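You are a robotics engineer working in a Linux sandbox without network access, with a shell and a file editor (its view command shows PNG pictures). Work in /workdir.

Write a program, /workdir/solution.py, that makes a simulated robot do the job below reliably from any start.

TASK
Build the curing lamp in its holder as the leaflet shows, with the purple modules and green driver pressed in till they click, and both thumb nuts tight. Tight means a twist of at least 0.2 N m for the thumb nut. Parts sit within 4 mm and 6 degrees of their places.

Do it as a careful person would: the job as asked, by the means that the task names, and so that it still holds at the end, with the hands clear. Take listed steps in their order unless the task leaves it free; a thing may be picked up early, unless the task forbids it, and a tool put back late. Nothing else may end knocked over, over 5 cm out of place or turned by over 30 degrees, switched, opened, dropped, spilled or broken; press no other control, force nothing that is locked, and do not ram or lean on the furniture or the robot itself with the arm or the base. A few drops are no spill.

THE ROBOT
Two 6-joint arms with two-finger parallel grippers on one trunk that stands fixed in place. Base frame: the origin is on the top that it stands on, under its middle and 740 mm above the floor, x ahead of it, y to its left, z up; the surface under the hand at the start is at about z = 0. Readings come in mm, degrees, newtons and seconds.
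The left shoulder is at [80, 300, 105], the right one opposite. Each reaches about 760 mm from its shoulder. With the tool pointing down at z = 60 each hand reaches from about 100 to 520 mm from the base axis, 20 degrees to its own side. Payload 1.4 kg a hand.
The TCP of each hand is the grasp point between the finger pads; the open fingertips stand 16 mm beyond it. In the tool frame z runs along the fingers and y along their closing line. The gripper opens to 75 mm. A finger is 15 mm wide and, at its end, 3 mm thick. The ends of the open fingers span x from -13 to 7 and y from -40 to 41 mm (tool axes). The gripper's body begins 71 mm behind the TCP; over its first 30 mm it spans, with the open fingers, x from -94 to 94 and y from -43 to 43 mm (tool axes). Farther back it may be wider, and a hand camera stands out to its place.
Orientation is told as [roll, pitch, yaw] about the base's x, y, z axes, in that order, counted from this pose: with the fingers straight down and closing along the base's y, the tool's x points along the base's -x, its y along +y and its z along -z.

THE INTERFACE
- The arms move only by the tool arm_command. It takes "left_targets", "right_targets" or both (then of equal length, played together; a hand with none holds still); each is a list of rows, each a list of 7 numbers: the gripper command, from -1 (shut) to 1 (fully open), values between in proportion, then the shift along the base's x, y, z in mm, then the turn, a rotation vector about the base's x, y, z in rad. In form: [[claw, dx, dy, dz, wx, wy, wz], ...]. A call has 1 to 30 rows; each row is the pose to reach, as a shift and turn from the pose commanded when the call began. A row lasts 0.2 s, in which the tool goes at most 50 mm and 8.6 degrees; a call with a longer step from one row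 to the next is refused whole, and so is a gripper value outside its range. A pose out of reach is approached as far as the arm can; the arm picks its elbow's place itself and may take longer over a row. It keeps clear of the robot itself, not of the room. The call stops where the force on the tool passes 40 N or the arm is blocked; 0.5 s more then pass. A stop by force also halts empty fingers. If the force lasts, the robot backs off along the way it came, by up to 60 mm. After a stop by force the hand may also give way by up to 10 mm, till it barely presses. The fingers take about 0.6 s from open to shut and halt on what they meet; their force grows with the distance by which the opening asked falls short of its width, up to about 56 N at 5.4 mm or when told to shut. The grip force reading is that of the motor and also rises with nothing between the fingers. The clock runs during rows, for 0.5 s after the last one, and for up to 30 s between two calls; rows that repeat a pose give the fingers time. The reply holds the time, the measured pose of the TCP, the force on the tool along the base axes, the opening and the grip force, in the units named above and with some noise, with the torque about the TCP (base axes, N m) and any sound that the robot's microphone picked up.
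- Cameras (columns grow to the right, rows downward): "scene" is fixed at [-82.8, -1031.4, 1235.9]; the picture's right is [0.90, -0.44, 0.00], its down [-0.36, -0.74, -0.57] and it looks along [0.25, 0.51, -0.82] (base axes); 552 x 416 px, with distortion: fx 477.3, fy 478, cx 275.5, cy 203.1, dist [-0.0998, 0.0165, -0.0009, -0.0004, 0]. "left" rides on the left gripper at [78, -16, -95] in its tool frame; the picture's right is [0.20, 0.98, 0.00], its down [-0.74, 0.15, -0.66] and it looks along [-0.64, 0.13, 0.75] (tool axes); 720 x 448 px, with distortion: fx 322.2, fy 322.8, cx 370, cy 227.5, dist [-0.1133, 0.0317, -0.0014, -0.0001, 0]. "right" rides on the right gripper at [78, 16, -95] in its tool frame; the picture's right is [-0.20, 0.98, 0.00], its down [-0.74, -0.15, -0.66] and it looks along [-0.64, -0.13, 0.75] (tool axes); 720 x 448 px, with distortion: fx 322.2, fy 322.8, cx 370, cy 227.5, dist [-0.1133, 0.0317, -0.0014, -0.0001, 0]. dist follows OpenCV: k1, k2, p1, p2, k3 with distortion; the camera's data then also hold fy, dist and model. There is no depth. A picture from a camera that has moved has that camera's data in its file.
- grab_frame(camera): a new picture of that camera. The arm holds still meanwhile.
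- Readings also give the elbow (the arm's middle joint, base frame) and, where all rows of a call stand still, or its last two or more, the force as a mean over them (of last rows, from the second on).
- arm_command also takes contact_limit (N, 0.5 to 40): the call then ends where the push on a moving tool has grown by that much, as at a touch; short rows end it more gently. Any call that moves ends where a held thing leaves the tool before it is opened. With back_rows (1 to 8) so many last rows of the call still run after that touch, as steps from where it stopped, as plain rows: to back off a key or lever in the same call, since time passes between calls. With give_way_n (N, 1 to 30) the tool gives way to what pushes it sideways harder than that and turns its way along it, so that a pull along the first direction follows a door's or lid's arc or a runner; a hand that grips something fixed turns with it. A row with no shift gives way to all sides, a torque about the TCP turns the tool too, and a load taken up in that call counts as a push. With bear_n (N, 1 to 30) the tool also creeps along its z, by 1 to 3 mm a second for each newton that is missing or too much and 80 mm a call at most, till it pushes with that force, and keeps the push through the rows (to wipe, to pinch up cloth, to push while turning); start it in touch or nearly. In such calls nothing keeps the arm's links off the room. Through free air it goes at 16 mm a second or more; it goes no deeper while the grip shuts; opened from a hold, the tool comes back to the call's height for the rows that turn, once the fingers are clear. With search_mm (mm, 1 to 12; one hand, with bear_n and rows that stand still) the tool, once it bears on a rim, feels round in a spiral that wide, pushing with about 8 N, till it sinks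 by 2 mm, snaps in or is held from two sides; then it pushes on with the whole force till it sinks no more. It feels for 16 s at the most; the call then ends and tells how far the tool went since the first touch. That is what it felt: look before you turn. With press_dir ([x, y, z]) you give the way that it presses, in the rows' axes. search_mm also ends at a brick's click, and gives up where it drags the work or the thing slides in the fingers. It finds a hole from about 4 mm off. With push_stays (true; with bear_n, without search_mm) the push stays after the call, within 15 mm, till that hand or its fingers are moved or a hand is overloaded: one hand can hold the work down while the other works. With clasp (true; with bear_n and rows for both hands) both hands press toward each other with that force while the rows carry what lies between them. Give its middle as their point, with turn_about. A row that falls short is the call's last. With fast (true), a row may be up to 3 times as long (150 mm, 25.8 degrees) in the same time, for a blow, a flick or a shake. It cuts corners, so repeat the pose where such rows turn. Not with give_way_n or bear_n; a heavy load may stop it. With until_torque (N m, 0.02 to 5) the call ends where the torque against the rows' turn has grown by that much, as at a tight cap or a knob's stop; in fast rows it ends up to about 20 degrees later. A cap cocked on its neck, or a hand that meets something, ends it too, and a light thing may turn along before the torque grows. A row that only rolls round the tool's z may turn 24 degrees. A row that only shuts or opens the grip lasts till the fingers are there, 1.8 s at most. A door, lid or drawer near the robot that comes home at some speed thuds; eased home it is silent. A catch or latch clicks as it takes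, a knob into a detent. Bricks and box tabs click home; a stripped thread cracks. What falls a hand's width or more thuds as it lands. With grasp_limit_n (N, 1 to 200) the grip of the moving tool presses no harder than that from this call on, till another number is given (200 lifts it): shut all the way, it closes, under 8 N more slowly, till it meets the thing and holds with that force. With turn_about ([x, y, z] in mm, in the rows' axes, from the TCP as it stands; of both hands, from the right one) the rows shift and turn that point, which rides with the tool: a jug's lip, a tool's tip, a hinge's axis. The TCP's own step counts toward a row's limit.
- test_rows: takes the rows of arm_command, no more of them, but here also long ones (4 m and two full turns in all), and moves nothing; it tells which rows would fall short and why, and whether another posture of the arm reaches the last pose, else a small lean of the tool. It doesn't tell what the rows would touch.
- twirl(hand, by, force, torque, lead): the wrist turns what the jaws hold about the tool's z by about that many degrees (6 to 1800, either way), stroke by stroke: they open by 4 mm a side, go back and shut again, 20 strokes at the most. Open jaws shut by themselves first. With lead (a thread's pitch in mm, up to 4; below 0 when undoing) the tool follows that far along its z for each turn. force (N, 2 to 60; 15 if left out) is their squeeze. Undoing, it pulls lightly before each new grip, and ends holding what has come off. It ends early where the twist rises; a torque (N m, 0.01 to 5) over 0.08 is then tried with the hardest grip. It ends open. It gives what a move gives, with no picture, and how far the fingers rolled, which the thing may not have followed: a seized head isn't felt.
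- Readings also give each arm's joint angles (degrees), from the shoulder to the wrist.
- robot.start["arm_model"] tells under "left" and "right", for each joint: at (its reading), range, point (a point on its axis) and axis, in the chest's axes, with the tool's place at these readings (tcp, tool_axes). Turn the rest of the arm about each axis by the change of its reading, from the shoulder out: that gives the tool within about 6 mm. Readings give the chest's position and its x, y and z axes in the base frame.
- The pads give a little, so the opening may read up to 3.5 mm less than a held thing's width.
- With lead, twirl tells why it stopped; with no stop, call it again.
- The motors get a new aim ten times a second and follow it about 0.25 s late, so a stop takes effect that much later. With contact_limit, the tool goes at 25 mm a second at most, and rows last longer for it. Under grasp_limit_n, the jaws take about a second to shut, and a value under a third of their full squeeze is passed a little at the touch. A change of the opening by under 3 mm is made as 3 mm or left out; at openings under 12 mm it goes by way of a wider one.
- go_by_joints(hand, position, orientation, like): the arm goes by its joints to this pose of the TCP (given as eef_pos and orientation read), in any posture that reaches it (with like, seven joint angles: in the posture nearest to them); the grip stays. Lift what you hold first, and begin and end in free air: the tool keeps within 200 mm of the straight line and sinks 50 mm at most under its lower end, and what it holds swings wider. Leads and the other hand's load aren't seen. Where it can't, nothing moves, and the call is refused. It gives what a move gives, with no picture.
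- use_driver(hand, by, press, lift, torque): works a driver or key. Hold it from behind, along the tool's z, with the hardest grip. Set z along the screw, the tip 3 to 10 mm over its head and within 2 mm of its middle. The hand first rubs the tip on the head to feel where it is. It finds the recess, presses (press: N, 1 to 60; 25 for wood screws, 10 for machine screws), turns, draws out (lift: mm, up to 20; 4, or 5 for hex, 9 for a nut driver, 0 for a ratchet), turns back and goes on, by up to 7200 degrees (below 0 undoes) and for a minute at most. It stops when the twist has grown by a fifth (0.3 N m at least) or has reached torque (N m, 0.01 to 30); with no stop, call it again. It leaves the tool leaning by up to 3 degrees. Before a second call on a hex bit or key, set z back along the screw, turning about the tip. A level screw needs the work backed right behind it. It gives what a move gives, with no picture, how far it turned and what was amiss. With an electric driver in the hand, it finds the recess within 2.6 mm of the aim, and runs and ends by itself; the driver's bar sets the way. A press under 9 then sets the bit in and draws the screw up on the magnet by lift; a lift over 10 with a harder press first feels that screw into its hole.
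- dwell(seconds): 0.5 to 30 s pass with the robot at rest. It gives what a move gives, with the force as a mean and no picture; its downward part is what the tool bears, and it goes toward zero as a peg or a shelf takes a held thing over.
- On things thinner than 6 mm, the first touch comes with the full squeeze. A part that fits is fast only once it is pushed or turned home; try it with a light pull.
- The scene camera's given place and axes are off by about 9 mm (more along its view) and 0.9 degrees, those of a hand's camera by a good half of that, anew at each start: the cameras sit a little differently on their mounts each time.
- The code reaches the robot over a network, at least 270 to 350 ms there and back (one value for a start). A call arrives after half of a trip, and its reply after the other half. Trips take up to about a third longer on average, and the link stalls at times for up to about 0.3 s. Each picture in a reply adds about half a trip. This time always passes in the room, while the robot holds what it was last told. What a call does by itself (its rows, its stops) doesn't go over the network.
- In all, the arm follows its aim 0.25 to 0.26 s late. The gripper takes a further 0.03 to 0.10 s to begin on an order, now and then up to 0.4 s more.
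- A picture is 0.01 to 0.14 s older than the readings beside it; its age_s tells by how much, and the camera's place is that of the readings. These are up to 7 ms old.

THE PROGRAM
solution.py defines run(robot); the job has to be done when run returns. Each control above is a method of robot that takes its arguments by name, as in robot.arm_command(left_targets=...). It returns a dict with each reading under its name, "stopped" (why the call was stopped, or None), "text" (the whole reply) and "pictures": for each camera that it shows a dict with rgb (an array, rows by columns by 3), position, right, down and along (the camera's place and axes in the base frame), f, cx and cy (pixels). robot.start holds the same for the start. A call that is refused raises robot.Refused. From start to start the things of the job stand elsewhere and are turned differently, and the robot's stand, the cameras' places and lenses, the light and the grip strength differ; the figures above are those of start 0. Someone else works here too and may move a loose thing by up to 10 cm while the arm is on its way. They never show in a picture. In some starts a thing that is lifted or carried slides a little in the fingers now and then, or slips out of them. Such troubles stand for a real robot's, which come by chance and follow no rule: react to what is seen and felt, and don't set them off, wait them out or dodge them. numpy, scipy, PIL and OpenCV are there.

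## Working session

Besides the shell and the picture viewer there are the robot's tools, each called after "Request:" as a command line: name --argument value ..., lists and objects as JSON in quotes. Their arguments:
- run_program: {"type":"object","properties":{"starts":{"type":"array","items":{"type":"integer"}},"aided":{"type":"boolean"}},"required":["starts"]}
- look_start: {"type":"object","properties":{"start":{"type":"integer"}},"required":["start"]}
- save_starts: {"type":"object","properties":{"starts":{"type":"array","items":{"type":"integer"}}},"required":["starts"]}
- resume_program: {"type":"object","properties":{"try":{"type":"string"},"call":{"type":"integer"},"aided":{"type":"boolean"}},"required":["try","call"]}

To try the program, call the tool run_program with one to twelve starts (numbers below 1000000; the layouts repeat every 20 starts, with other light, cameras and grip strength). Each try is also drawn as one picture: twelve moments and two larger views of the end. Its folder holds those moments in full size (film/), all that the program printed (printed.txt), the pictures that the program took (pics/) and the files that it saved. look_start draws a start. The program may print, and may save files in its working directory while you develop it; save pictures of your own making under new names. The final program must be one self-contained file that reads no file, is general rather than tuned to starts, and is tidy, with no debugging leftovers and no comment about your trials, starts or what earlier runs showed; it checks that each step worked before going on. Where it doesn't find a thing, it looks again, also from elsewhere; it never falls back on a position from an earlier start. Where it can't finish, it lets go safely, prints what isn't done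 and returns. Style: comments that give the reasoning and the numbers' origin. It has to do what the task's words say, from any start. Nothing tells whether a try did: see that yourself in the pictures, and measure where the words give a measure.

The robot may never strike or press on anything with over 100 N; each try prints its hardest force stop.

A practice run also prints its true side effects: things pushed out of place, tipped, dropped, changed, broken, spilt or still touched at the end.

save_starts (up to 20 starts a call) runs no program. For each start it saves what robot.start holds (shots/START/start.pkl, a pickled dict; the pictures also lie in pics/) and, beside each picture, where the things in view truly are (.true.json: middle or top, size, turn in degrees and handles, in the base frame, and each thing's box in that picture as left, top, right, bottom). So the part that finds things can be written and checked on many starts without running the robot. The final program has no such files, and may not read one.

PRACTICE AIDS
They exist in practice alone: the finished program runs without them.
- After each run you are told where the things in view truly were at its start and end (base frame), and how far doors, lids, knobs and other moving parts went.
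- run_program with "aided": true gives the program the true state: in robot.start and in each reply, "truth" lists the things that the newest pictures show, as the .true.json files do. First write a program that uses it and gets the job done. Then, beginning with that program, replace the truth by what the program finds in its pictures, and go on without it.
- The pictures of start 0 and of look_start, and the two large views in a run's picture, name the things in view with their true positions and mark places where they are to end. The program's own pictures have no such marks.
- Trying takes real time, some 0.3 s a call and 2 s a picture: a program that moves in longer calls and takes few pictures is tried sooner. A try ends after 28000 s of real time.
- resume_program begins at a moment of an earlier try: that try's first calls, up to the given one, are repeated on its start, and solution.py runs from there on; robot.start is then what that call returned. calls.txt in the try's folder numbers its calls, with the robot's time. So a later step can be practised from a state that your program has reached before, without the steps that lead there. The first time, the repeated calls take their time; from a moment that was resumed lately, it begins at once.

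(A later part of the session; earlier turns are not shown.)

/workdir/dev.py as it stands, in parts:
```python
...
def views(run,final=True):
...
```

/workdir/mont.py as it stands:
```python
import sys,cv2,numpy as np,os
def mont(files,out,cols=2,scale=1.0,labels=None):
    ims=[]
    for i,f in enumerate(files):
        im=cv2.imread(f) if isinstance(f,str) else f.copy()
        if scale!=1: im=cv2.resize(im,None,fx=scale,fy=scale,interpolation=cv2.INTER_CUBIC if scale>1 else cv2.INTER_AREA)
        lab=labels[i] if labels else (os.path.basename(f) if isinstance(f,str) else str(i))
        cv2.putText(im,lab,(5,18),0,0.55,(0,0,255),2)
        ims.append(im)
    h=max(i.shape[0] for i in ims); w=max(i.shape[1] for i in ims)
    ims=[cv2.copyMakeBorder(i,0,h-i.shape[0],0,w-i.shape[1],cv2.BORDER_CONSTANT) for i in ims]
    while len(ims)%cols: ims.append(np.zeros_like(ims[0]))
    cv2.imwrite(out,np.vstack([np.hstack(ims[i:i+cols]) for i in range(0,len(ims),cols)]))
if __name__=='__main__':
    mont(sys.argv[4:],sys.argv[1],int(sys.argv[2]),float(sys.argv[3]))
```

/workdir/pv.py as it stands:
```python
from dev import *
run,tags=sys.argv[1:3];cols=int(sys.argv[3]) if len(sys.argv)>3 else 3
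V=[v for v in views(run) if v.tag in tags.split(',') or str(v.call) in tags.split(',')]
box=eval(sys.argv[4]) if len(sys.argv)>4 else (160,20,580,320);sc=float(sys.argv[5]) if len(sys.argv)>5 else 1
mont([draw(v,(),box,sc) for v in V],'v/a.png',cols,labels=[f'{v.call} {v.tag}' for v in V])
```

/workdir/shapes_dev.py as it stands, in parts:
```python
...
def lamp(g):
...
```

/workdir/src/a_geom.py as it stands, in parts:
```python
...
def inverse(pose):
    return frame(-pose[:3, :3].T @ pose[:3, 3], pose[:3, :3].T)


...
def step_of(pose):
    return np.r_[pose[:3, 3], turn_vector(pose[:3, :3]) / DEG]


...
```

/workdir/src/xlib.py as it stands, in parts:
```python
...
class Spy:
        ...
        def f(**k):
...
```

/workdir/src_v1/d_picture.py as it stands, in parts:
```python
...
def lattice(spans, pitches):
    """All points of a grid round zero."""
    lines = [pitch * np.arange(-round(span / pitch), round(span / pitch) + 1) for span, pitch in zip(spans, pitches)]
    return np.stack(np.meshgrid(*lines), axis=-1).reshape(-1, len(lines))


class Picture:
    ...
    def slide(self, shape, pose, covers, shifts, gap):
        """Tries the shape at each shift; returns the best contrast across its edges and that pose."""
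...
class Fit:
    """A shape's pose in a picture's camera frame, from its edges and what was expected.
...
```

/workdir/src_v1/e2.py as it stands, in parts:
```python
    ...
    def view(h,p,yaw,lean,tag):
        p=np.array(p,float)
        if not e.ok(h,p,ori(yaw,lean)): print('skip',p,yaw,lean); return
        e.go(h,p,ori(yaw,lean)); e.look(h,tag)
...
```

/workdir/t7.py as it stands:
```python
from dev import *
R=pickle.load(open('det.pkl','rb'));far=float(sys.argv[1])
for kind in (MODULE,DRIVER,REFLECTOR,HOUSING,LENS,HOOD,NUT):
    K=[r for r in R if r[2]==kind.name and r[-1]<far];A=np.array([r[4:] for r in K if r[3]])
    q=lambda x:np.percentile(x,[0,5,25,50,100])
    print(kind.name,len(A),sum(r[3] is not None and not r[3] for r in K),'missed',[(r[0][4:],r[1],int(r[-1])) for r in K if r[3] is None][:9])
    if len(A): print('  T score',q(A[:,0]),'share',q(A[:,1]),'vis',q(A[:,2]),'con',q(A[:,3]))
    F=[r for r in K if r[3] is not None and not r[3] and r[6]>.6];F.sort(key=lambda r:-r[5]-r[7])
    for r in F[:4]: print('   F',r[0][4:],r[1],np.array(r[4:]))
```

View /workdir/start0/pics/000_scene.png

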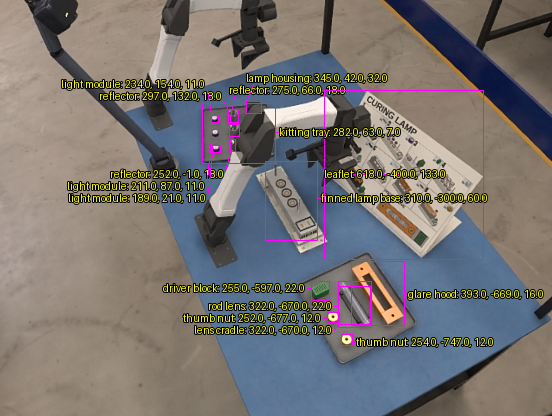

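```bash
cd /workdir && ls runs/019_start2 | head -40; cat runs/019_start2/say.txt | cut -c1-170 | head -220
```

```text
calls.txt
film
film.png
log.pkl
pics
printed.txt
s102.pkl
s170.pkl
s195.pkl
s221.pkl
s23.pkl
s240.pkl
s260.pkl
s285.pkl
s323.pkl
s346.pkl
s419.pkl
s73.pkl
say.txt
solution.py
first right (0.98, 472)
cal 0.91 462 [-2.1 -2.  -2.6 -0.3  0.4 -0.2]
cal 0.94 493 [-4.1  4.1 -1.1  0.2  0.7 -0.2]
cal 0.93 159 [ 3.2  6.3  3.9  0.6 -0.6 -0.4]
cal 0.95 378 [ 0.1 -0.1 -0.5  0.3  0.1 -0.1]
first left (0.94, 441)
cal 0.93 426 [-2.8 -2.6  0.3 -0.2  0.4 -0.2]
cal 0.99 501 [2.2 2.9 2.4 0.1 0.4 0.3]
cal 0.92 464 [-0.1  0.6 -0.9 -0.4 -0.4  0. ]
cal 0.86 409 [ 1.   1.1 -0.2  0.1 -0.   0. ]
== light module left lean 0 cost 14.1 [261.5 308.3  11.4] known 15 call 23 t 53.5 cpu 67
refit 15 0.96 73 [17.9 12.  -4.8 -0.  -0.  -0. ] 6.7
refit 3 0.96 72 [ 1.2  1.  -0.7  0.   0.   0. ] 5.9
at grasp [ 0.5  0.7 -0.  -0.1  0.1  0.3]
grip 22.4 52.1
in hand 1.0 54 [ 0.2  0.  -0.2 -0.  -0.  -0. ] tip 8.0
in hand 1.0 54 [ 0.3 -0.1 -0.5 -0.   0.5  0. ] tip 7.5
lamp 0.42 61 [-0.5 -0.4  0.1 -0.  -0.  -0.1]
settled [-0.3 -0.9  6.2]
lower -2.8 [-0.3 -1.   5. ] [-0.5  0.5  1.6]
circle 3 [-0.5 -0.7  2.7]
lower -4 [-0.5 -0.7  2.8] [ 2.6 -1.6  4.2]
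circle 5.5 [-0.7 -0.5  2.4]
press 18 False [-0.5 -0.8  1.8] [ 3.4 -3.8  9.3]
press 24 False [-1.  -1.   1.6] [ 2.1 -1.5  9.8]
press 30 False [-1.  -0.9  1.2] [ 2.9 -1.1 12.4]
press 36 False [-0.8 -1.3  0.7] [ 2.7 -0.4 13. ]
press 42 False [-1.  -1.4  0.3] [ 1.   0.4 13.7]
== light module right lean 0 cost 15.0 [ 292.3 -121.4   48.2] known 15 call 49 t 146.8 cpu 73
refit 15 0.98 60 [-2.2 -1.6 -0.5  0.  -0.  -0. ] 47.7
refit 3 0.97 35 [ 1.1  0.4 -0.2 -0.1  0.   0. ] 47.5
at grasp [-1.  -0.1  0.4  0.  -0.  -0.1]
grip 22.5 51.9
in hand 0.62 34 [ 1.1  0.2 -1.9  0.1  0.4  0. ] tip 5.8
in hand 0.91 51 [-0.7 -0.2  0.9 -0.1  0.3  0. ] tip 6.7
lamp 0.96 200 [-0.1 -0.6 -0.3  0.  -0.  -0. ]
settled [-1.6 -0.5  5.3]
lower -3.7 [-0.3 -0.1  2.2] [-0.6 -1.   2.8]
press 18 False [-0.2  0.   1. ] [ 0.4  0.5 12.1]
press 24 True [ 0.4 -0.4 -0.3] [ 0.2  4.1 15.4]
lamp 0.94 270 [-0.2  0.7  0.6  0.  -0.   0. ]
seated 1.0 54 [ 0.  -0.1  0.2 -0.   0.1 -0. ] ('TRUE', [310.0, -115.0, 53.0], -122.0, 0, 46.0)
== light module left lean 0 cost 13.4 [215.7 194.9   4.9] known 15 call 73 t 201.0 cpu 78
refit 15 0.99 74 [-0.5 -1.1 -0.5 -0.  -0.1  0. ] 4.3
refit 3 0.97 73 [-0.1 -0.3  0.  -0.1  0.1  0. ] 4.4
at grasp [-0.4  0.  -0.6  0.1  0.   0. ]
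grip 22.4 51.8
in hand 1.0 55 [-0.1  0.1 -0.   0.   0.6 -0. ] tip 8.6
in hand 1.0 55 [ 0.4 -0.1 -0.6 -0.   0.5 -0. ] tip 8.0
lamp 0.3 65 [-0.5 -0.2 -0.1 -0.  -0.  -0.1]
settled [ 0.6 -0.4  5.7]
lower -3.3 [ 0.6 -0.4  4.7] [-0.5  1.1  0.8]
circle 3 [0.3 0.7 2.4]
press 18 False [0.2 0.2 1.4] [ 3.  -1.8  9.2]
press 24 False [-0.5 -0.3  1. ] [ 4.1 -1.5 11.1]
press 30 False [-0.7 -0.5  0.6] [ 1.8 -1.5 11.6]
press 36 False [-0.7 -0.5  0.1] [ 2.2 -0.7 13. ]
press 42 True [-1.3 -0.7 -0.8] [ 3.  -1.2 14.6]
lamp 0.95 254 [-1.1 -0.2 -0.1 -0.  -0.   0.2]
seated 1.0 70 [-0.1  0.2  0.   0.3  0.4  0. ] ('TRUE', [309.0, -76.0, 53.0], 43.0, 0, 46.0)
== light module left lean 0 cost 13.1 [235.1 262.7   5.3] known 14 call 102 t 270.8 cpu 82
refit 15 0.99 74 [-1.3  0.1 -0.3  0.1  0.   0. ] 5.0
refit 3 0.97 73 [0.4 0.9 0.3 0.1 0.  0. ] 5.3
at grasp [ 0.2 -0.  -0.5 -0.  -0.1  0. ]
grip 22.5 52.2
in hand 1.0 54 [ 0.2 -0.  -0.1 -0.   0.2  0. ] tip 8.4
in hand 1.0 54 [-0.1 -0.   0.1  0.   0.6  0. ] tip 8.5
lamp 0.38 71 [-0.   0.1 -0.4  0.   0.   0.1]
settled [-0.9  1.4  5.1]
lower -3.9 [0.2 0.2 4.3] [ 1.2 -2.7  5.4]
circle 3 [ 0.8 -1.9  4. ]
lower -4 [ 0.8 -1.8  3.9] [0.  0.5 2.6]
circle 5.5 [ 1.3 -1.9  3.8]
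lower -4 [ 0.4 -1.6  4. ] [ 0.1 -0.2  2.5]
in hand 1.0 54 [ 0.1 -0.  -0.1  0.  -0.1 -0. ] tip 8.4
lamp 0.39 84 [-0.1 -0.4  0.4 -0.  -0.   0.1]
settled [-0.4  0.3  5.8]
lower -3.2 [ 0.1 -0.5  3.7] [-0.9  0.7  3. ]
circle 3 [ 0.6 -1.2  3.6]
lower -4 [-0.2 -0.3  3.9] [ 1.5 -1.9  5. ]
circle 5.5 [ 1.3 -1.3  3.7]
lower -4 [ 0.3 -1.5  4. ] [ 0.5 -0.9  2. ]
caught 1.82 [ 0.5 -3.   4.1]
press 18 False [ 0.4 -2.9  3.2] [0.1 0.4 8.1]
press 24 False [ 0.8 -2.5  3. ] [ 1.1 -2.9 11.5]
press 30 False [ 1.  -2.9  2.6] [-0.3 -1.1 13.7]
press 36 False [ 1.3 -2.9  1.7] [-1.  -1.6 15.2]
press 42 False [ 2.5 -2.5  1. ] [-0.5 -1.4 17.2]
== light module right lean 0 cost 13.9 [292.6 -40.4  50. ] known 14 call 143 t 377.6 cpu 88
refit 15 0.64 48 [-3.   0.1 -0.3  0.  -0.  -0. ] 49.7
refit 3 0.59 45 [ 1.1 -0.4 -2.2  0.1 -0.   0. ] 47.5
at grasp [-0.4 -0.6 -0.2  0.1 -0.1  0.4]
grip 22.5 51.4
in hand 1.0 55 [-2.  -0.  -1.4 -0.1  9.5 -0. ] tip 6.6
in hand 1.0 55 [-0.3 -0.1  0.1 -0.1  0.6  0. ] tip 6.7
lamp 0.23 56 [ 0.8  0.3  0.3  0.   0.  -0.1]
settled [-0.3  0.8  5.5]
lower -3.5 [0.3 0.2 1.7] [1.1 1.  2.4]
press 18 False [0.7 0.1 0.4] [1.  1.7 9. ]
press 24 False [ 1.1  0.3 -0.2] [ 0.8  1.4 12.5]
press 30 False [ 1.2  0.4 -0.7] [ 1.4  0.  15.5]
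press 36 True [ 0.8 -0.  -1.9] [-0.2 -0.6 17.5]
lamp 0.93 209 [ 1.  -0.   0.3  0.   0.  -0.1]
seated 0.92 69 [-0.1 -0.1  0.3  0.1  0.2  0. ] ('TRUE', [309.0, -36.0, 53.0], 73.0, 0, 46.0)
== driver right lean 0 cost 9.5 [ 243.9 -342.1    4. ] known 14 call 170 t 437.6 cpu 93
refit 15 0.36 75 [ -3.8 -19.7   0.5   0.    0.1  -0.3] 4.5
== driver right lean 0 cost 9.4 [ 232.4 -370.2    4.3] known 14 call 173 t 444.9 cpu 94
refit 15 1.0 206 [-0.7 -1.   0.7 -0.   0.2 -0.1] 5.0
refit 3 1.0 206 [ 0.5  1.2 -0.2 -0.   0.2 -0.1] 4.8
at grasp [ 0.4 -0.6 -0.1  0.3 -0.1 -0. ]
grip 43.1 52.0
in hand 1.0 190 [-0.3  0.1  0.2 -0.1 -0.1  0. ] tip 16.2
in hand 1.0 190 [-0.   0.  -0.  -0.1  0.  -0.1] tip 16.2
lamp 0.88 296 [-0.2 -1.  -0.3  0.  -0.   0.1]
settled [0.  0.1 7.4]
lower -1.6 [-0.3 -0.4  0.7] [-2.2 -1.7  1.7]
press 18 False [-0.1 -0.8 -0.4] [ 1.2  2.1 12.6]
press 24 True [-0.2 -0.9 -1.7] [ 1.5  4.5 16.4]
lamp 0.89 345 [ 0.3 -0.1  0.   0.   0.  -0.1]
seated 1.0 189 [-0.5 -0.5  0.4 -0.4  0.7 -0.1] ('TRUE', [310.0, -201.0, 64.0], 90.0, 0, 46.0)
== reflector right lean 0 cost 10.0 [313.5  87.6   4.7] known 13 call 195 t 496.2 cpu 102
refit 15 0.17 23 [ 6.2 18.2 -1.9 -0.2 -0.1  0. ] 2.8
== reflector left lean 12 cost 12.4 [298.3 242.9   5.7] known 13 call 198 t 506.9 cpu 104
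refit 15 0.87 127 [ 0.8 -0.3 -1.1  0.   0.  -0. ] 4.6
refit 3 0.83 121 [-0.1  0.5  0.2  0.1 -0.   0. ] 4.8
at grasp [ 0.5 -0.3 -0.1 -0.  -0.   0.2]
grip 31.9 31.4
in hand 0.69 79 [-3.6  0.2  4.   0.1 -2.6 -0. ] tip 18.6
in hand 0.92 107 [ 2.8 -0.3 -3.9 -0.3  2.1  0.1] tip 15.5
lamp 0.87 260 [ 1.6  0.4  1.4 -0.1  0.1  0.2]
settled [ 0.3 -0.3 10.9]
lower 1.9 [-0.5  1.2  0. ] [ 2.9 -4.7  1.7]
lamp 0.9 282 [-0.6  0.8 -0.7  0.   0.  -0.1]
seated 0.89 130 [-0.3  0.4  0.1 -0.2  0.3  0. ] ('TRUE', [309.0, -115.0, 65.0], 103.0, 0, 51.0)
== reflector left lean 0 cost 11.1 [319.2 310.7   4.8] known 12 call 221 t 566.4 cpu 109
refit 15 0.83 121 [-1.3  0.7  0.5  0.   0.   0. ] 5.4
refit 3 0.88 128 [ 1.8 -0.1  0.6 -0.2 -0.  -0. ] 5.9
at grasp [ 0.1 -0.8 -0.3  0.1 -0.2  0.2]
grip 31.2 29.7
in hand 0.87 97 [ 0.1  0.1  0.   0.1  0.2 -0. ] tip 14.3
in hand 0.9 99 [-0.2  0.1  0.2  0.1  0.  -0. ] tip 14.5
lamp 0.62 125 [-1.   1.   0.2 -0.  -0.  -0.1]
settled [ 0.4  0.3 12.3]
lower 3.3 [-0.3 -0.4  5.4] [ 0.4 -0.2 -0.9]
lower -4 [-0.6  0.  -0.1] [-0.5  0.   1.3]
lamp 0.85 224 [-0.8  0.1 -0.6 -0.1 -0.   0.1]
seated 0.92 126 [-0.4 -0.7  0.1  0.2  0.3 -0. ] ('TRUE', [309.0, -76.0, 65.0], -166.0, 0, 51.0)
== reflector left lean 6 cost 10.6 [277.9 175.2   4.8] known 11 call 240 t 612.6 cpu 113
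refit 15 0.9 131 [-1.5  0.9 -0.4 -0.1  0.1 -0. ] 4.4
refit 3 0.89 129 [ 0.2  0.1 -0.   0.   0.1 -0. ] 4.3
at grasp [-0.1 -1.3  0.3  0.1  0.1  0.1]
grip 31.9 31.3
in hand 0.9 104 [ 0.1  0.  -0.1 -0.   0.2  0. ] tip 14.2
in hand 0.88 101 [-0.1 -0.   0.1  0.  -0.  -0. ] tip 14.2
lamp 0.76 213 [ 1.  -0.6  0.7  0.   0.  -0. ]
settled [ 0.2  0.4 11.9]
lower 2.9 [0.6 0.1 1.7] [ 2.3 -2.6  0.9]
lamp 0.85 487 [ 0.   0.3 -0.3  0.   0.   0.1]
seated 0.87 117 [ 0.2 -0.7 -0.1  0.1 -0.3  0. ] ('TRUE', [309.0, -36.0, 65.0], -92.0, 0, 51.0)
== housing left lean 18 cost 13.5 [371.2 221.2   5.4] known 10 call 260 t 658.3 cpu 117
refit 15 0.86 266 [-1.8  1.2 -0.3  0.1  0.2 -0.1] 5.1
refit 3 0.85 217 [-0.4 -0.3  0.   0.1  0.2 -0.1] 5.1
at grasp [-0.4  0.3 -0.8  0.1 -0.1  0.1]
grip 49.7 52.5
in hand 0.8 179 [-0.9 -0.   0.  -0.2 -0.3  0. ] tip 17.6
in hand 0.71 163 [ 0.2  0.   0.1 -0.1 -1.3  0. ] tip 17.6
lamp 0.75 130 [ 0.5 -1.2  0.7  0.   0.   0.2]
settled [-0.2  1.3 66.6]
lower 57.6 [ 0.   1.  50.4] [ 4.1 -5.6 -0.4]
lower 36.4 [ 0.4  0.9 29.4] [ 3.5 -5.3 -0.8]
lower 15.4 [0.1 1.8 8.9] [ 3.9 -4.3 -1.5]
lower -4 [ 0.6  0.6 -0.3] [ 1.3 -2.2  0.3]
lamp 0.86 358 [ 0.1  0.3 -0.4  0.1  0.  -0. ]
seated 0.95 140 [ 0.1 -1.2 -0.6 -0.2 -0.1 -0.3] ('TRUE', [309.0, -77.0, 74.0], 90.0, 0, 46.0)
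== rod lens right lean 0 cost 11.4 [ 288.2 -420.5   15.3] known 9 call 285 t 719.5 cpu 121
refit 15 0.9 145 [-1.5 11.  -2.8  0.   0.   0.2] 12.4
refit 3 0.94 152 [-0.2 -1.2  1.6 -0.5 -0.  -0. ] 14.1
at grasp [ 0.2 -0.1  0.   0.  -0.1  0. ]
grip 19.0 52.4
in hand 0.96 100 [-0.8 -0.   0.1 -0.   0.4  0.1] tip 4.4
in hand 0.8 83 [ 0.   0.1 -0.7  0.   0.6  0.1] tip 3.7
lamp 0.79 199 [-1.5 -0.3 -0.3  0.  -0.1 -0.3]
settled [-0.7 -0.2 20.2]
lower 9.1 [-0.   1.  15.3] [-0.9 -0.8  1.5]
circle 3 [ 0.3  1.1 14.9]
lower 0.9 [ 0.4  1.  10.6] [-0.4  1.1  3.3]
circle 5.5 [-0.2  1.  11.1]
lower -2.9 [-1.   0.8 10.5] [-0.4  0.4  4.8]
in hand 0.8 82 [ 0.7 -0.1  1.  -0.  -5.5  0.4] tip 4.8
lamp 0.7 141 [ 0.  -0.4 -0.4  0.  -0.  -0.3]
settled [-0.5  0.2 20.3]
lower 8.0 [ 0.5  1.3 16. ] [1.8 0.9 3.2]
circle 3 [ 0.6  0.9 16.3]
lower 2.3 [ 0.3  0.7 11.5] [ 0.9 -0.3  3. ]
circle 5.5 [ 0.1 -1.3  9.9]
lower -4 [-0.  -3.   2.2] [1.8 1.9 3. ]
lamp 0.86 257 [-1.  -1.  -0.2  0.  -0.   0.3]
seated 0.9 124 [ 0.3 -1.9  0.9 -1.6  0.1  0.1] ('TRUE', [309.0, -78.0, 92.0], -179.0, 90, 82.0)
== hood right lean 0 cost 9.1 [ 355.4 -450.5    4.6] known 8 call 323 t 832.1 cpu 125
refit 15 0.98 316 [-0.5 -1.2  1.3 -0.2  0.6  0. ] 5.9
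refit 3 0.85 243 [ 0.4  0.8  0.4  0.   0.7 -0.1] 6.3
at grasp [-0.2  0.3 -0.9  0.1 -0.   0.1]
grip 49.6 51.9
in hand 0.88 214 [ 0.2 -0.1  0.3 -0.4 -0.1 -0.2] tip 8.3
in hand 0.94 228 [ 0.1  0.  -0.1  0.   0.  -0. ] tip 8.2
lamp 0.82 142 [ 1.5  0.1  0.1 -0.   0.1 -0.2]
settled [ 0.2 -0.2 24.5]
lower 15.5 [-0.4 -0.1 14.8] [ 0.8  0.5 -0.4]
lower 0.8 [-0.   0.6  0.9] [1.  0.6 0. ]
lamp 0.74 100 [-0.3  0.1 -0.1 -0.  -0.   0.3]
seated 0.88 235 [-0.1  0.7  0.6 -0.2  0.2 -0.1] ('TRUE', [310.0, -75.0, 95.0], 90.0, 0, 83.0)
== thumb nut right lean 0 cost 8.7 [ 201.  -485.7    3.7] known 7 call 346 t 887.2 cpu 129
refit 15 0.98 59 [-2.1 -1.2  1.6  0.  -0.   0. ] 5.3
refit 3 1.0 60 [-0.1  0.4  0.6 -0.   0.  -0. ] 5.9
at grasp [ 0.2 -0.3  0.3  0.1 -0.   0.1]
grip 25.2 51.7
in hand 1.0 40 [ 0.5 -0.1  0.6 -0.  -0.8  0. ] tip 7.1
in hand 0.29 12 [-7.2 -0.1  7.6 -0.   0.2 -0. ] tip 14.8
lamp 0.92 492 [ 0.5  0.   0.1 -0.1  0.  -0. ]
settled [-0.3 -0.1  4.3]
```

```bash
cd /workdir && export OMP_NUM_THREADS=1 && python t7.py 520 | cut -c1-230; cat t8.py; sed -n 220,300p runs/019_start2/say.txt | cut -c1-150
```

```text
light module 38 34 missed []
  T score [0.1  0.15 0.2  0.21 0.36] share [0.26 0.83 0.98 1.   1.  ] vis [0.32 0.51 1.   1.   1.  ] con [0.   0.   0.85 0.91 0.95]
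   F start2 12 [   0.11    0.4     1.      0.06  584.41    0.      7.23  310.73 -382.68  460.7 ]
   F start9 3 [   0.24    0.35    1.      0.07  642.69    0.      6.68  335.43 -619.02  464.35]
   F start9 3 [   0.17    0.37    1.      0.    649.02    0.      2.75  338.81 -624.62  471.96]
   F start0 3 [   0.23    0.34    0.71    0.    670.76    0.      3.57  271.56 -647.    457.63]
driver 12 58 missed []
  T score [0.26 0.26 0.31 0.34 0.38] share [0.49 0.54 0.99 1.   1.  ] vis [0.87 0.88 0.97 1.   1.  ] con [0.   0.28 0.95 0.97 0.98]
   F start9 99 [   0.16    0.5     0.91    0.4   407.72  -38.84    3.74  492.24 -374.44  443.87]
   F start9 101 [   0.14    0.49    1.      0.31  412.35  -47.7     4.89  491.02 -366.25  468.59]
   F start9 131 [   0.15    0.46    0.79    0.31  410.57  -44.29    4.8   487.74 -365.36  345.92]
   F start9 3 [   0.12    0.5     1.      0.27  414.07  -41.77    5.26  491.65 -364.41  442.12]
reflector 77 466 missed [('start9', 20, 337), ('start9', 49, 203), ('start9', 108, 381), ('start2', 202, 199), ('start0', 140, 188)]
  T score [0.15 0.19 0.29 0.34 0.67] share [0.21 0.23 0.4  0.79 0.97] vis [0.47 0.61 1.   1.   1.  ] con [0.   0.   0.12 0.57 0.93]
   F start2 12 [   0.33    0.57    1.      0.42  577.7     0.      2.76  282.72 -403.63  460.06]
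   F start9 95 [   0.22    0.5     1.      0.44  598.46    0.      3.4   245.29 -616.    381.9 ]
   F start0 16 [  0.36   0.54   0.98   0.39  34.68   0.     5.7  262.01  29.98 333.75]
   F start2 5 [   0.19    0.56    0.71    0.37  401.61    0.      3.24  261.08 -227.1   315.96]
housing 53 157 missed [('start9', 16, 371)]
  T score [0.19 0.36 0.42 0.45 0.74] share [0.46 0.51 0.74 0.84 1.  ] vis [0.39 0.55 0.68 0.84 1.  ] con [0.25 0.31 0.43 0.61 0.85]
   F start9 133 [   0.38    0.69    0.82    0.42  368.88   12.63   16.43  476.44 -293.2   371.47]
   F start2 3 [   0.42    0.55    0.89    0.31  663.96    2.26   -1.97  355.95 -444.9   392.49]
   F start9 97 [   0.35    0.69    0.7     0.09  357.59   13.08    8.49  467.95 -284.85  421.16]
   F start9 25 [  0.56   0.67   0.68   0.09  22.65  -0.7    4.52 302.02  12.48 237.15]
rod lens 6 203 missed [('start9', 129, 368), ('start2', 3, 339)]
  T score [0.27 0.28 0.33 0.41 0.48] share [0.79 0.8  0.83 0.87 0.95] vis [0.68 0.76 1.   1.   1.  ] con [0.   0.17 0.71 0.76 0.82]
   F start9 9 [   0.51    0.93    1.      0.27  407.3   -32.22   11.16  458.75 -307.48  382.36]
   F start9 9 [   0.5     0.93    1.      0.27  407.93  -32.2    11.63  458.52 -306.67  381.41]
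   F start0 140 [  0.21   0.77   0.89   0.25 724.03 -20.9   10.52 381.57  47.92 220.97]
   F start2 172 [   0.5     0.91    0.66    0.     69.88    0.06    4.21  352.44 -455.44  240.12]
hood 22 196 missed []
  T score [0.24 0.33 0.38 0.76 1.02] share [0.29 0.7  0.86 0.98 1.  ] vis [0.65 0.65 0.95 1.   1.  ] con [0.07 0.08 0.61 0.82 0.97]
   F start2 176 [   0.75    0.67    0.85    0.11   24.41    0.01    5.09  363.   -425.57  250.34]
   F start2 326 [   0.7     0.71    0.98    0.03   23.46   -0.11    6.27  362.45 -426.39  209.23]
   F start2 3 [   0.49    0.54    0.88    0.11   28.17    0.4     3.28  350.32 -476.55  399.02]
   F start2 176 [   0.7     0.63    0.84    0.     28.45    0.03    4.97  349.65 -476.69  277.75]
thumb nut 17 565 missed []
  T score [0.48 0.49 0.53 0.6  0.77] share [0.85 0.87 0.92 0.97 1.  ] vis [0.72 0.86 1.   1.   1.  ] con [0.64 0.69 0.73 0.81 0.91]
   F start9 101 [   0.16    0.54    1.      0.29  563.85   -0.      6.92  490.41 -218.08  449.48]
   F start9 9 [   0.11    0.8     0.65    0.    314.54   -0.      4.97  345.13 -425.22  471.53]
   F start9 101 [   0.14    0.5     1.      0.27  464.87   -0.      7.3   490.59 -333.57  459.01]
   F start2 10 [   0.15    0.55    0.79    0.2   194.89    0.      4.65  254.39 -225.64  476.13]
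from dev import *
def chain(run):
    L=pickle.load(open(run+'/log.pkl','rb'));link=Link(Fake(L[0][1]));C={a.side:a.told() for a in link.arms};out=[];load=None
    for l in L[1:]:
        if l[0]=='pic': load=l[3]['load']
        if l[0]!='call' or l[2]!='arm_command': continue
        r=l[4];link.reply=r
        for a in link.arms:
            rows=l[3].get(a.side+'_targets')
            if not rows: continue
            if r['stopped']: return out
            w=rows[-1];C[a.side]=frame(C[a.side][:3,3]+w[1:4],turn(w[4:])@C[a.side][:3,:3])
            qc,q=a.linkage.solve(C[a.side]),a.linkage.solve(a.told())
            *links,tool=a.linkage.frames(q)
            ax=np.array([f[:3,:3]@x for f,x in zip(links,Linkage.AXES)]);lev=np.array([np.cross(x,tool[:3,3]-f[:3,3]) for f,x in zip(links,ax)])/1000
            tau=lev@np.array(a['contact_force'])+ax@np.array(a['moment'])
            out.append(dict(side=a.side,call=l[1],dq=qc-q,tau=tau,F=np.array(a['contact_force']),load=load[0] if load and a['grip_force']>10 else None,n=len(rows),lev=lev,z=tool[2,3]))
    return out
if __name__=='__main__':
  for run in ('runs/019_start2','runs/019_start0','runs/019_start9'):
    O=chain(run)
    for side in('right','left'):
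        D=np.array([o['dq'] for o in O if o['side']==side]);T=np.array([o['tau'] for o in O if o['side']==side])
        P=[np.polyfit(D[:,j],-T[:,j],1) for j in range(6)]
        print(run,side,len(D),'K',np.array([p[0] for p in P]).round(3),'off deg',np.array([-p[1]/p[0] for p in P]),'res',np.array([np.std(np.polyval(p,D[:,j])+T[:,j]) for j,p in enumerate(P)]))
    for k in {o['load'] for o in O}:
        F=np.array([o['F'] for o in O if o['load']==k and o['n']==9]);
        if len(F): print('   ',k,len(F),F.mean(0),F.std(0))
settled [-0.3 -0.1  4.3]
on stud [-0.5  0.3 -0.6] [2.8 2.1 5.8]
caught 1.34 [-0.1 -0.  -0.9]
started 200 [-1.2  2.1 -1.5] [-0.1 -0.1  0.1]
lamp 0.84 296 [-1.7  2.3 -0.3 -0.  -0.1 -0.1]
seated 0.72 43 [ 0.2  0.3 -0.1 -0.4  0.  -0. ] ('TRUE', [309.0, -154.0, 120.0], 151.0, 0, 112.0)
stroke right 0 245 call 369 t 935.4 cpu 131
turned 0.08 [ 1.1 -1.   0.9] 25.3 ('TRUE', [310.0, -154.0, 119.0], -90.0, 0, 111.0)
turned 0.08 [ 3.2 -0.4  1.5] 25.2 ('TRUE', [310.0, -153.0, 119.0], 29.0, 0, 111.0)
turned 0.05 [4.2 1.9 3.4] 25.1 ('TRUE', [310.0, -153.0, 118.0], 146.0, 0, 110.0)
turned 0.05 [4.5 1.  1.7] 24.8 ('TRUE', [310.0, -153.0, 117.0], -97.0, 0, 109.0)
turned 0.06 [ 1.1 -0.5 -0.9] 24.6 ('TRUE', [310.0, -153.0, 117.0], 21.0, 0, 109.0)
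turned 0.08 [ 0.9 -1.   0.5] 24.6 ('TRUE', [310.0, -152.0, 116.0], 141.0, 0, 108.0)
turned 0.18 [ 0.3 -2.  -0.6] 24.6 ('TRUE', [310.0, -152.0, 115.0], -98.0, 0, 107.0)
tight 0.11 0.18 ('TRUE', [310.0, -152.0, 115.0], -101.0, 0, 107.0)
tight 0.19 0.26 ('TRUE', [310.0, -152.0, 115.0], -105.0, 0, 107.0)
tight 0.25 0.32 ('TRUE', [310.0, -152.0, 115.0], -110.0, 0, 107.0)
tight 0.33 0.4 ('TRUE', [310.0, -152.0, 115.0], -114.0, 0, 107.0)
== thumb nut right lean 6 cost 9.6 [ 217.7 -419.6    3.9] known 6 call 419 t 1035.8 cpu 132
refit 15 0.95 57 [ 1.2  0.   0.6 -0.  -0.  -0. ] 4.5
refit 3 0.92 55 [-0.8  0.5  0.6 -0.1  0.  -0. ] 5.1
at grasp [-0.5  1.1  0.1 -0.1  0.  -0.3]
grip 25.2 51.7
in hand 0.9 36 [ 0.2 -0.1 -0.1 -0.  -0.4  0. ] tip 7.6
in hand 0.72 28 [-0.5 -0.   1.   0.  -0.7 -0. ] tip 8.5
lamp 0.5 107 [ 1.5  1.3  0.7  0.   0.1 -0.2]
settled [-0.1 -0.   6.2]
on stud [ 0.4 -0.5 -0.8] [-1.8 -2.5  0. ]
caught 0.44 [ 0.3 -0.4 -0.7]
started 125 [-1.4 -0.1 -0.8] [-0.2  0.1  0.1]
lamp 0.61 132 [-1.   0.1 -0.1 -0.  -0.   0.3]
seated 0.38 23 [-0.3  0.  -0.1 -0.2 -0.1  0. ] ('TRUE', [310.0, 4.0, 120.0], 151.0, 0, 112.0)
stroke left 6 240 call 443 t 1085.4 cpu 133
turned 0.05 [0.2 1.  1.6] 25.1 ('TRUE', [310.0, 4.0, 120.0], -86.0, 0, 112.0)
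turned 0.05 [ 3.6 -3.   0.9] 25.1 ('TRUE', [310.0, 4.0, 119.0], 60.0, 0, 111.0)
turned 0.03 [ 5.1 -6.   2.7] 25.5 ('TRUE', [310.0, 4.0, 118.0], -156.0, 0, 110.0)
turned 0.06 [ 4.7 -4.1  2.3] 25.5 ('TRUE', [310.0, 4.0, 118.0], -19.0, 0, 110.0)
turned 0.05 [ 1.6 -1.7  0.3] 25.1 ('TRUE', [310.0, 4.0, 117.0], 121.0, 0, 109.0)
turned 0.07 [ 2.  -1.1  0.1] 25.1 ('TRUE', [310.0, 4.0, 117.0], -90.0, 0, 109.0)
turned 0.08 [-1.   1.5 -0.8] 25.1 ('TRUE', [310.0, 4.0, 116.0], 60.0, 0, 108.0)
turned 0.08 [-1.1  3.2 -0.2] 25.1 ('TRUE', [310.0, 4.0, 115.0], -151.0, 0, 107.0)
turned 0.2 [ 2.5 -3.1  2.3] 25.3 ('TRUE', [310.0, 4.0, 115.0], 171.0, 0, 107.0)
tight 0.15 0.2 ('TRUE', [311.0, 4.0, 115.0], 171.0, 0, 107.0)
tight 0.3 0.35 ('TRUE', [311.0, 4.0, 115.0], 169.0, 0, 107.0)
tight 0.32 0.38 ('TRUE', [311.0, 4.0, 115.0], 166.0, 0, 107.0)
```

```bash
cd /workdir && export OMP_NUM_THREADS=1 && python pv.py 019_start2 over 4 "(200,20,560,330)" 1.1
```

```text
(no output)
```

View /workdir/v/a.png

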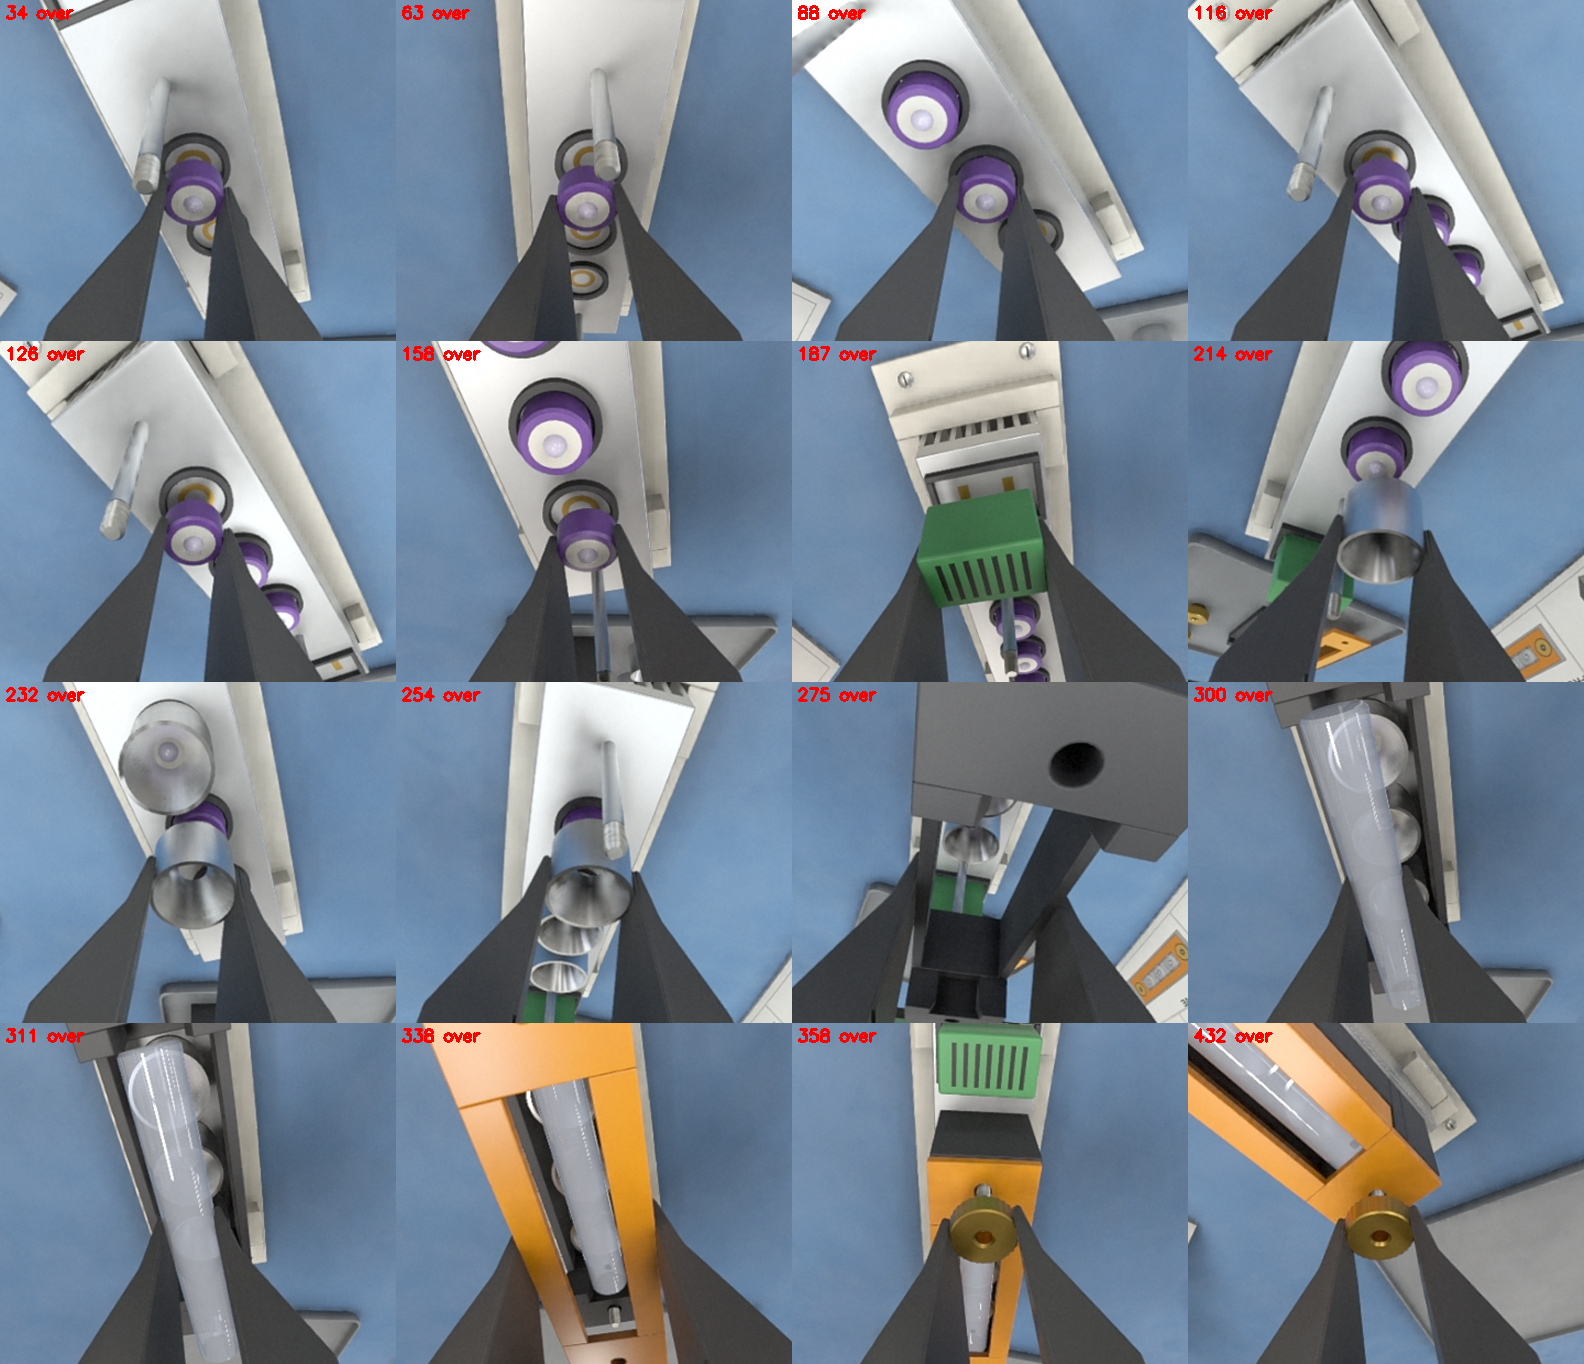

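```bash
cd /workdir && export OMP_NUM_THREADS=1 && python t8.py 2>&1 | cut -c1-200; cat > t9.py <<'E'
from dev import *
def track(view,lamp,extra=()):
    camera,covers=view.camera(),view.covers(extra)
    expected=inverse(camera)@lamp.pose
    start=view.picture.slide(lamp.shape,expected,covers,lattice((7,7,3),(1,1,1.5))@camera[:3,:3],1.5)[1]
    return Fit(view.picture,lamp.shape,expected,(2.5,2.5,2,.3,.3,.6),covers,4,start)
for run in sys.argv[1:]:
  for v in views(run):
    if v.tag!='over': continue
    t=time.time();f=track(v,v.lamp);t=time.time()-t
    g=Fit(v.picture,v.lamp.shape,inverse(v.camera())@v.lamp.pose,(1,1,.7,.15,.15,.4),v.covers([]),4)
    print(run[4:],v.call,v.kind.name[:6],round(f.share,2),f.count,step_of(inverse(v.lamp.pose)@v.camera()@f.pose).round(1),round(t,2),'old',round(g.share,2),step_of(inverse(v.lamp.pose)@v.camera()@g.pose)[:3].round(1))
E
python t9.py 019_start2 019_start0 019_start9
```

```text
runs/019_start2 right 195 K [ 0.75  0.89  1.34 -0.11  0.13  0.06] off deg [ 0.09 -0.22  0.03  0.43  0.09 -0.24] res [0.24 0.73 0.69 0.57 0.14 0.09]
runs/019_start2 left 201 K [-0.01  0.19  0.17 -0.08  0.04  0.  ] off deg [-8.65 -1.01 -2.47  0.54 -0.41  1.36] res [0.3  1.47 1.34 0.8  0.12 0.13]
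    None 34 [-0.04  0.06  0.05] [1.   0.86 0.88]
    light module 16 [0.39 0.38 0.2 ] [1.39 1.51 0.89]
    thumb nut 8 [-0.25 -0.39 -0.01] [1.41 1.35 2.41]
    driver 1 [0.2 0.3 0.3] [0. 0. 0.]
    hood 3 [ 0.67  0.27 -0.57] [0.82 1.16 0.47]
    reflector 8 [ 0.92 -0.51 -0.05] [0.97 1.63 0.96]
    rod lens 6 [-0.1  -0.12 -1.13] [0.31 0.97 0.99]
    housing 3 [-1.77  3.7  -5.  ] [0.17 0.99 0.51]
runs/019_start0 right 128 K [0.4  1.11 1.3  0.01 0.14 0.1 ] off deg [ 0.06 -0.03 -0.14 -0.37  0.02  0.06] res [0.21 0.6  0.69 0.5  0.12 0.08]
runs/019_start0 left 7 K [ 3.24 -1.2   1.36 -0.11 -0.12  0.22] off deg [ 0.02 -0.19  0.13 -3.1   0.04 -0.32] res [0.32 0.48 1.34 1.11 0.13 0.11]
    None 22 [ 0.23 -0.24 -0.04] [1.29 2.77 0.84]
    reflector 9 [ 0.46  0.28 -0.32] [0.88 0.52 0.59]
    light module 9 [ 0.16  0.07 -0.62] [0.93 0.43 0.65]
    driver 3 [-0.37 -0.   -1.23] [0.82 0.65 0.75]
runs/019_start9 right 71 K [0.24 1.   1.26 0.05 0.13 0.03] off deg [ 0.13  0.07 -0.06  1.11  0.    0.14] res [0.23 0.7  0.66 0.48 0.15 0.08]
runs/019_start9 left 18 K [-0.28 -0.43  1.15  0.53  0.29 -0.05] off deg [ 0.17 -0.04  0.04  0.1   0.11  0.12] res [0.13 0.28 0.92 0.9  0.11 0.09]
    None 8 [ 0.49 -0.42  0.86] [1.05 1.85 1.32]
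    light module 9 [0.09 0.22 0.17] [1.1  0.47 0.73]
start2 34 light  0.77 109 [ 0.4  1.7  1.7 -0.1 -0.1  0.2] 0.05 old 0.44 [-0.5 -0.4  0. ]
start2 63 light  0.97 202 [-0.2 -0.5 -0.5  0.1  0.  -0. ] 0.06 old 0.96 [-0.1 -0.6 -0.3]
start2 88 light  0.96 194 [ 1.3  1.8  1.1 -0.2  0.   0.3] 0.05 old 0.3 [-0.5 -0.2 -0.1]
start2 116 light  0.87 188 [ 3.3  1.8  0.2 -0.1  0.1  0.4] 0.06 old 0.38 [-0.   0.1 -0.4]
start2 126 light  0.84 209 [ 3.1  1.3  1.4 -0.2  0.   0.2] 0.06 old 0.39 [-0.1 -0.4  0.4]
start2 158 light  0.96 233 [ 2.3  0.6  1.6  0.   0.  -0.2] 0.06 old 0.23 [0.8 0.3 0.3]
start2 187 driver 0.89 299 [-0.2 -1.2 -0.2 -0.  -0.1  0.1] 0.09 old 0.88 [-0.2 -1.  -0.3]
start2 214 reflec 0.87 264 [ 1.4  0.5  1.9 -0.2  0.   0.2] 0.08 old 0.87 [1.6 0.4 1.4]
start2 232 reflec 0.85 170 [-1.   1.7  0.4 -0.1 -0.  -0. ] 0.12 old 0.62 [-1.   1.   0.2]
start2 254 reflec 0.76 215 [ 1.  -0.3  1.   0.   0.1 -0. ] 0.09 old 0.76 [ 1.  -0.6  0.7]
start2 275 housin 0.72 111 [ 0.5 -1.4  1.  -0.1  0.   0.3] 0.11 old 0.71 [ 0.5 -1.1  0.7]
start2 300 rod le 0.75 190 [-1.5 -0.5 -0.1  0.1 -0.1 -0.3] 0.19 old 0.79 [-1.5 -0.3 -0.3]
start2 311 rod le 0.66 140 [-0.1 -1.3 -0.1  0.1  0.  -0.3] 0.18 old 0.73 [ 0.  -0.4 -0.4]
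start2 338 hood 0.86 153 [ 1.7  0.5 -0.2 -0.1  0.1 -0.1] 0.16 old 0.82 [1.5 0.1 0.1]
start2 358 thumb  0.93 492 [ 0.4 -0.   0.2 -0.1  0.1 -0. ] 0.21 old 0.92 [0.5 0.  0.1]
start2 432 thumb  0.86 184 [ 1.8  1.3  1.2  0.1  0.1 -0. ] 0.26 old 0.5 [1.5 1.4 0.7]
start0 36 light  0.91 137 [ 1.1  0.1  0.3 -0.  -0.   0.1] 0.04 old 0.91 [1.1 0.1 0.3]
start0 59 light  0.94 235 [-0.1  1.3 -0.1 -0.   0.   0. ] 0.04 old 0.94 [-0.1  1.3 -0. ]
start0 82 light  0.86 190 [ 0.3  1.2  0.  -0.1 -0.   0.2] 0.05 old 0.86 [0.3 1.2 0.1]
start0 106 driver 0.93 100 [ 1.  -0.8 -0.   0.1  0.1 -0. ] 0.04 old 0.93 [ 1.  -0.8 -0.1]
start0 130 reflec 0.83 137 [ 1.1 -0.8  0.5 -0.1 -0.   0.3] 0.05 old 0.81 [ 1.1 -0.7  0.3]
start0 151 reflec 0.76 158 [1.1 0.2 0.1 0.  0.1 0.3] 0.06 old 0.75 [1.1 0.2 0.1]
start0 172 reflec 0.79 163 [ 0.1  0.7 -0.1 -0.1 -0.  -0.3] 0.06 old 0.8 [ 0.1  0.7 -0. ]
start9 34 light  0.96 171 [ 0.   0.5 -0.5  0.1  0.   0.1] 0.06 old 0.96 [-0.1  0.2 -0.1]
start9 59 light  0.92 243 [ 0.5  0.8 -0.2 -0.   0.2 -0. ] 0.05 old 0.92 [ 0.6  0.8 -0.1]
start9 82 light  0.92 216 [ 0.2  1.5 -0.4 -0.1  0.   0. ] 0.05 old 0.91 [ 0.1  1.4 -0.1]
```

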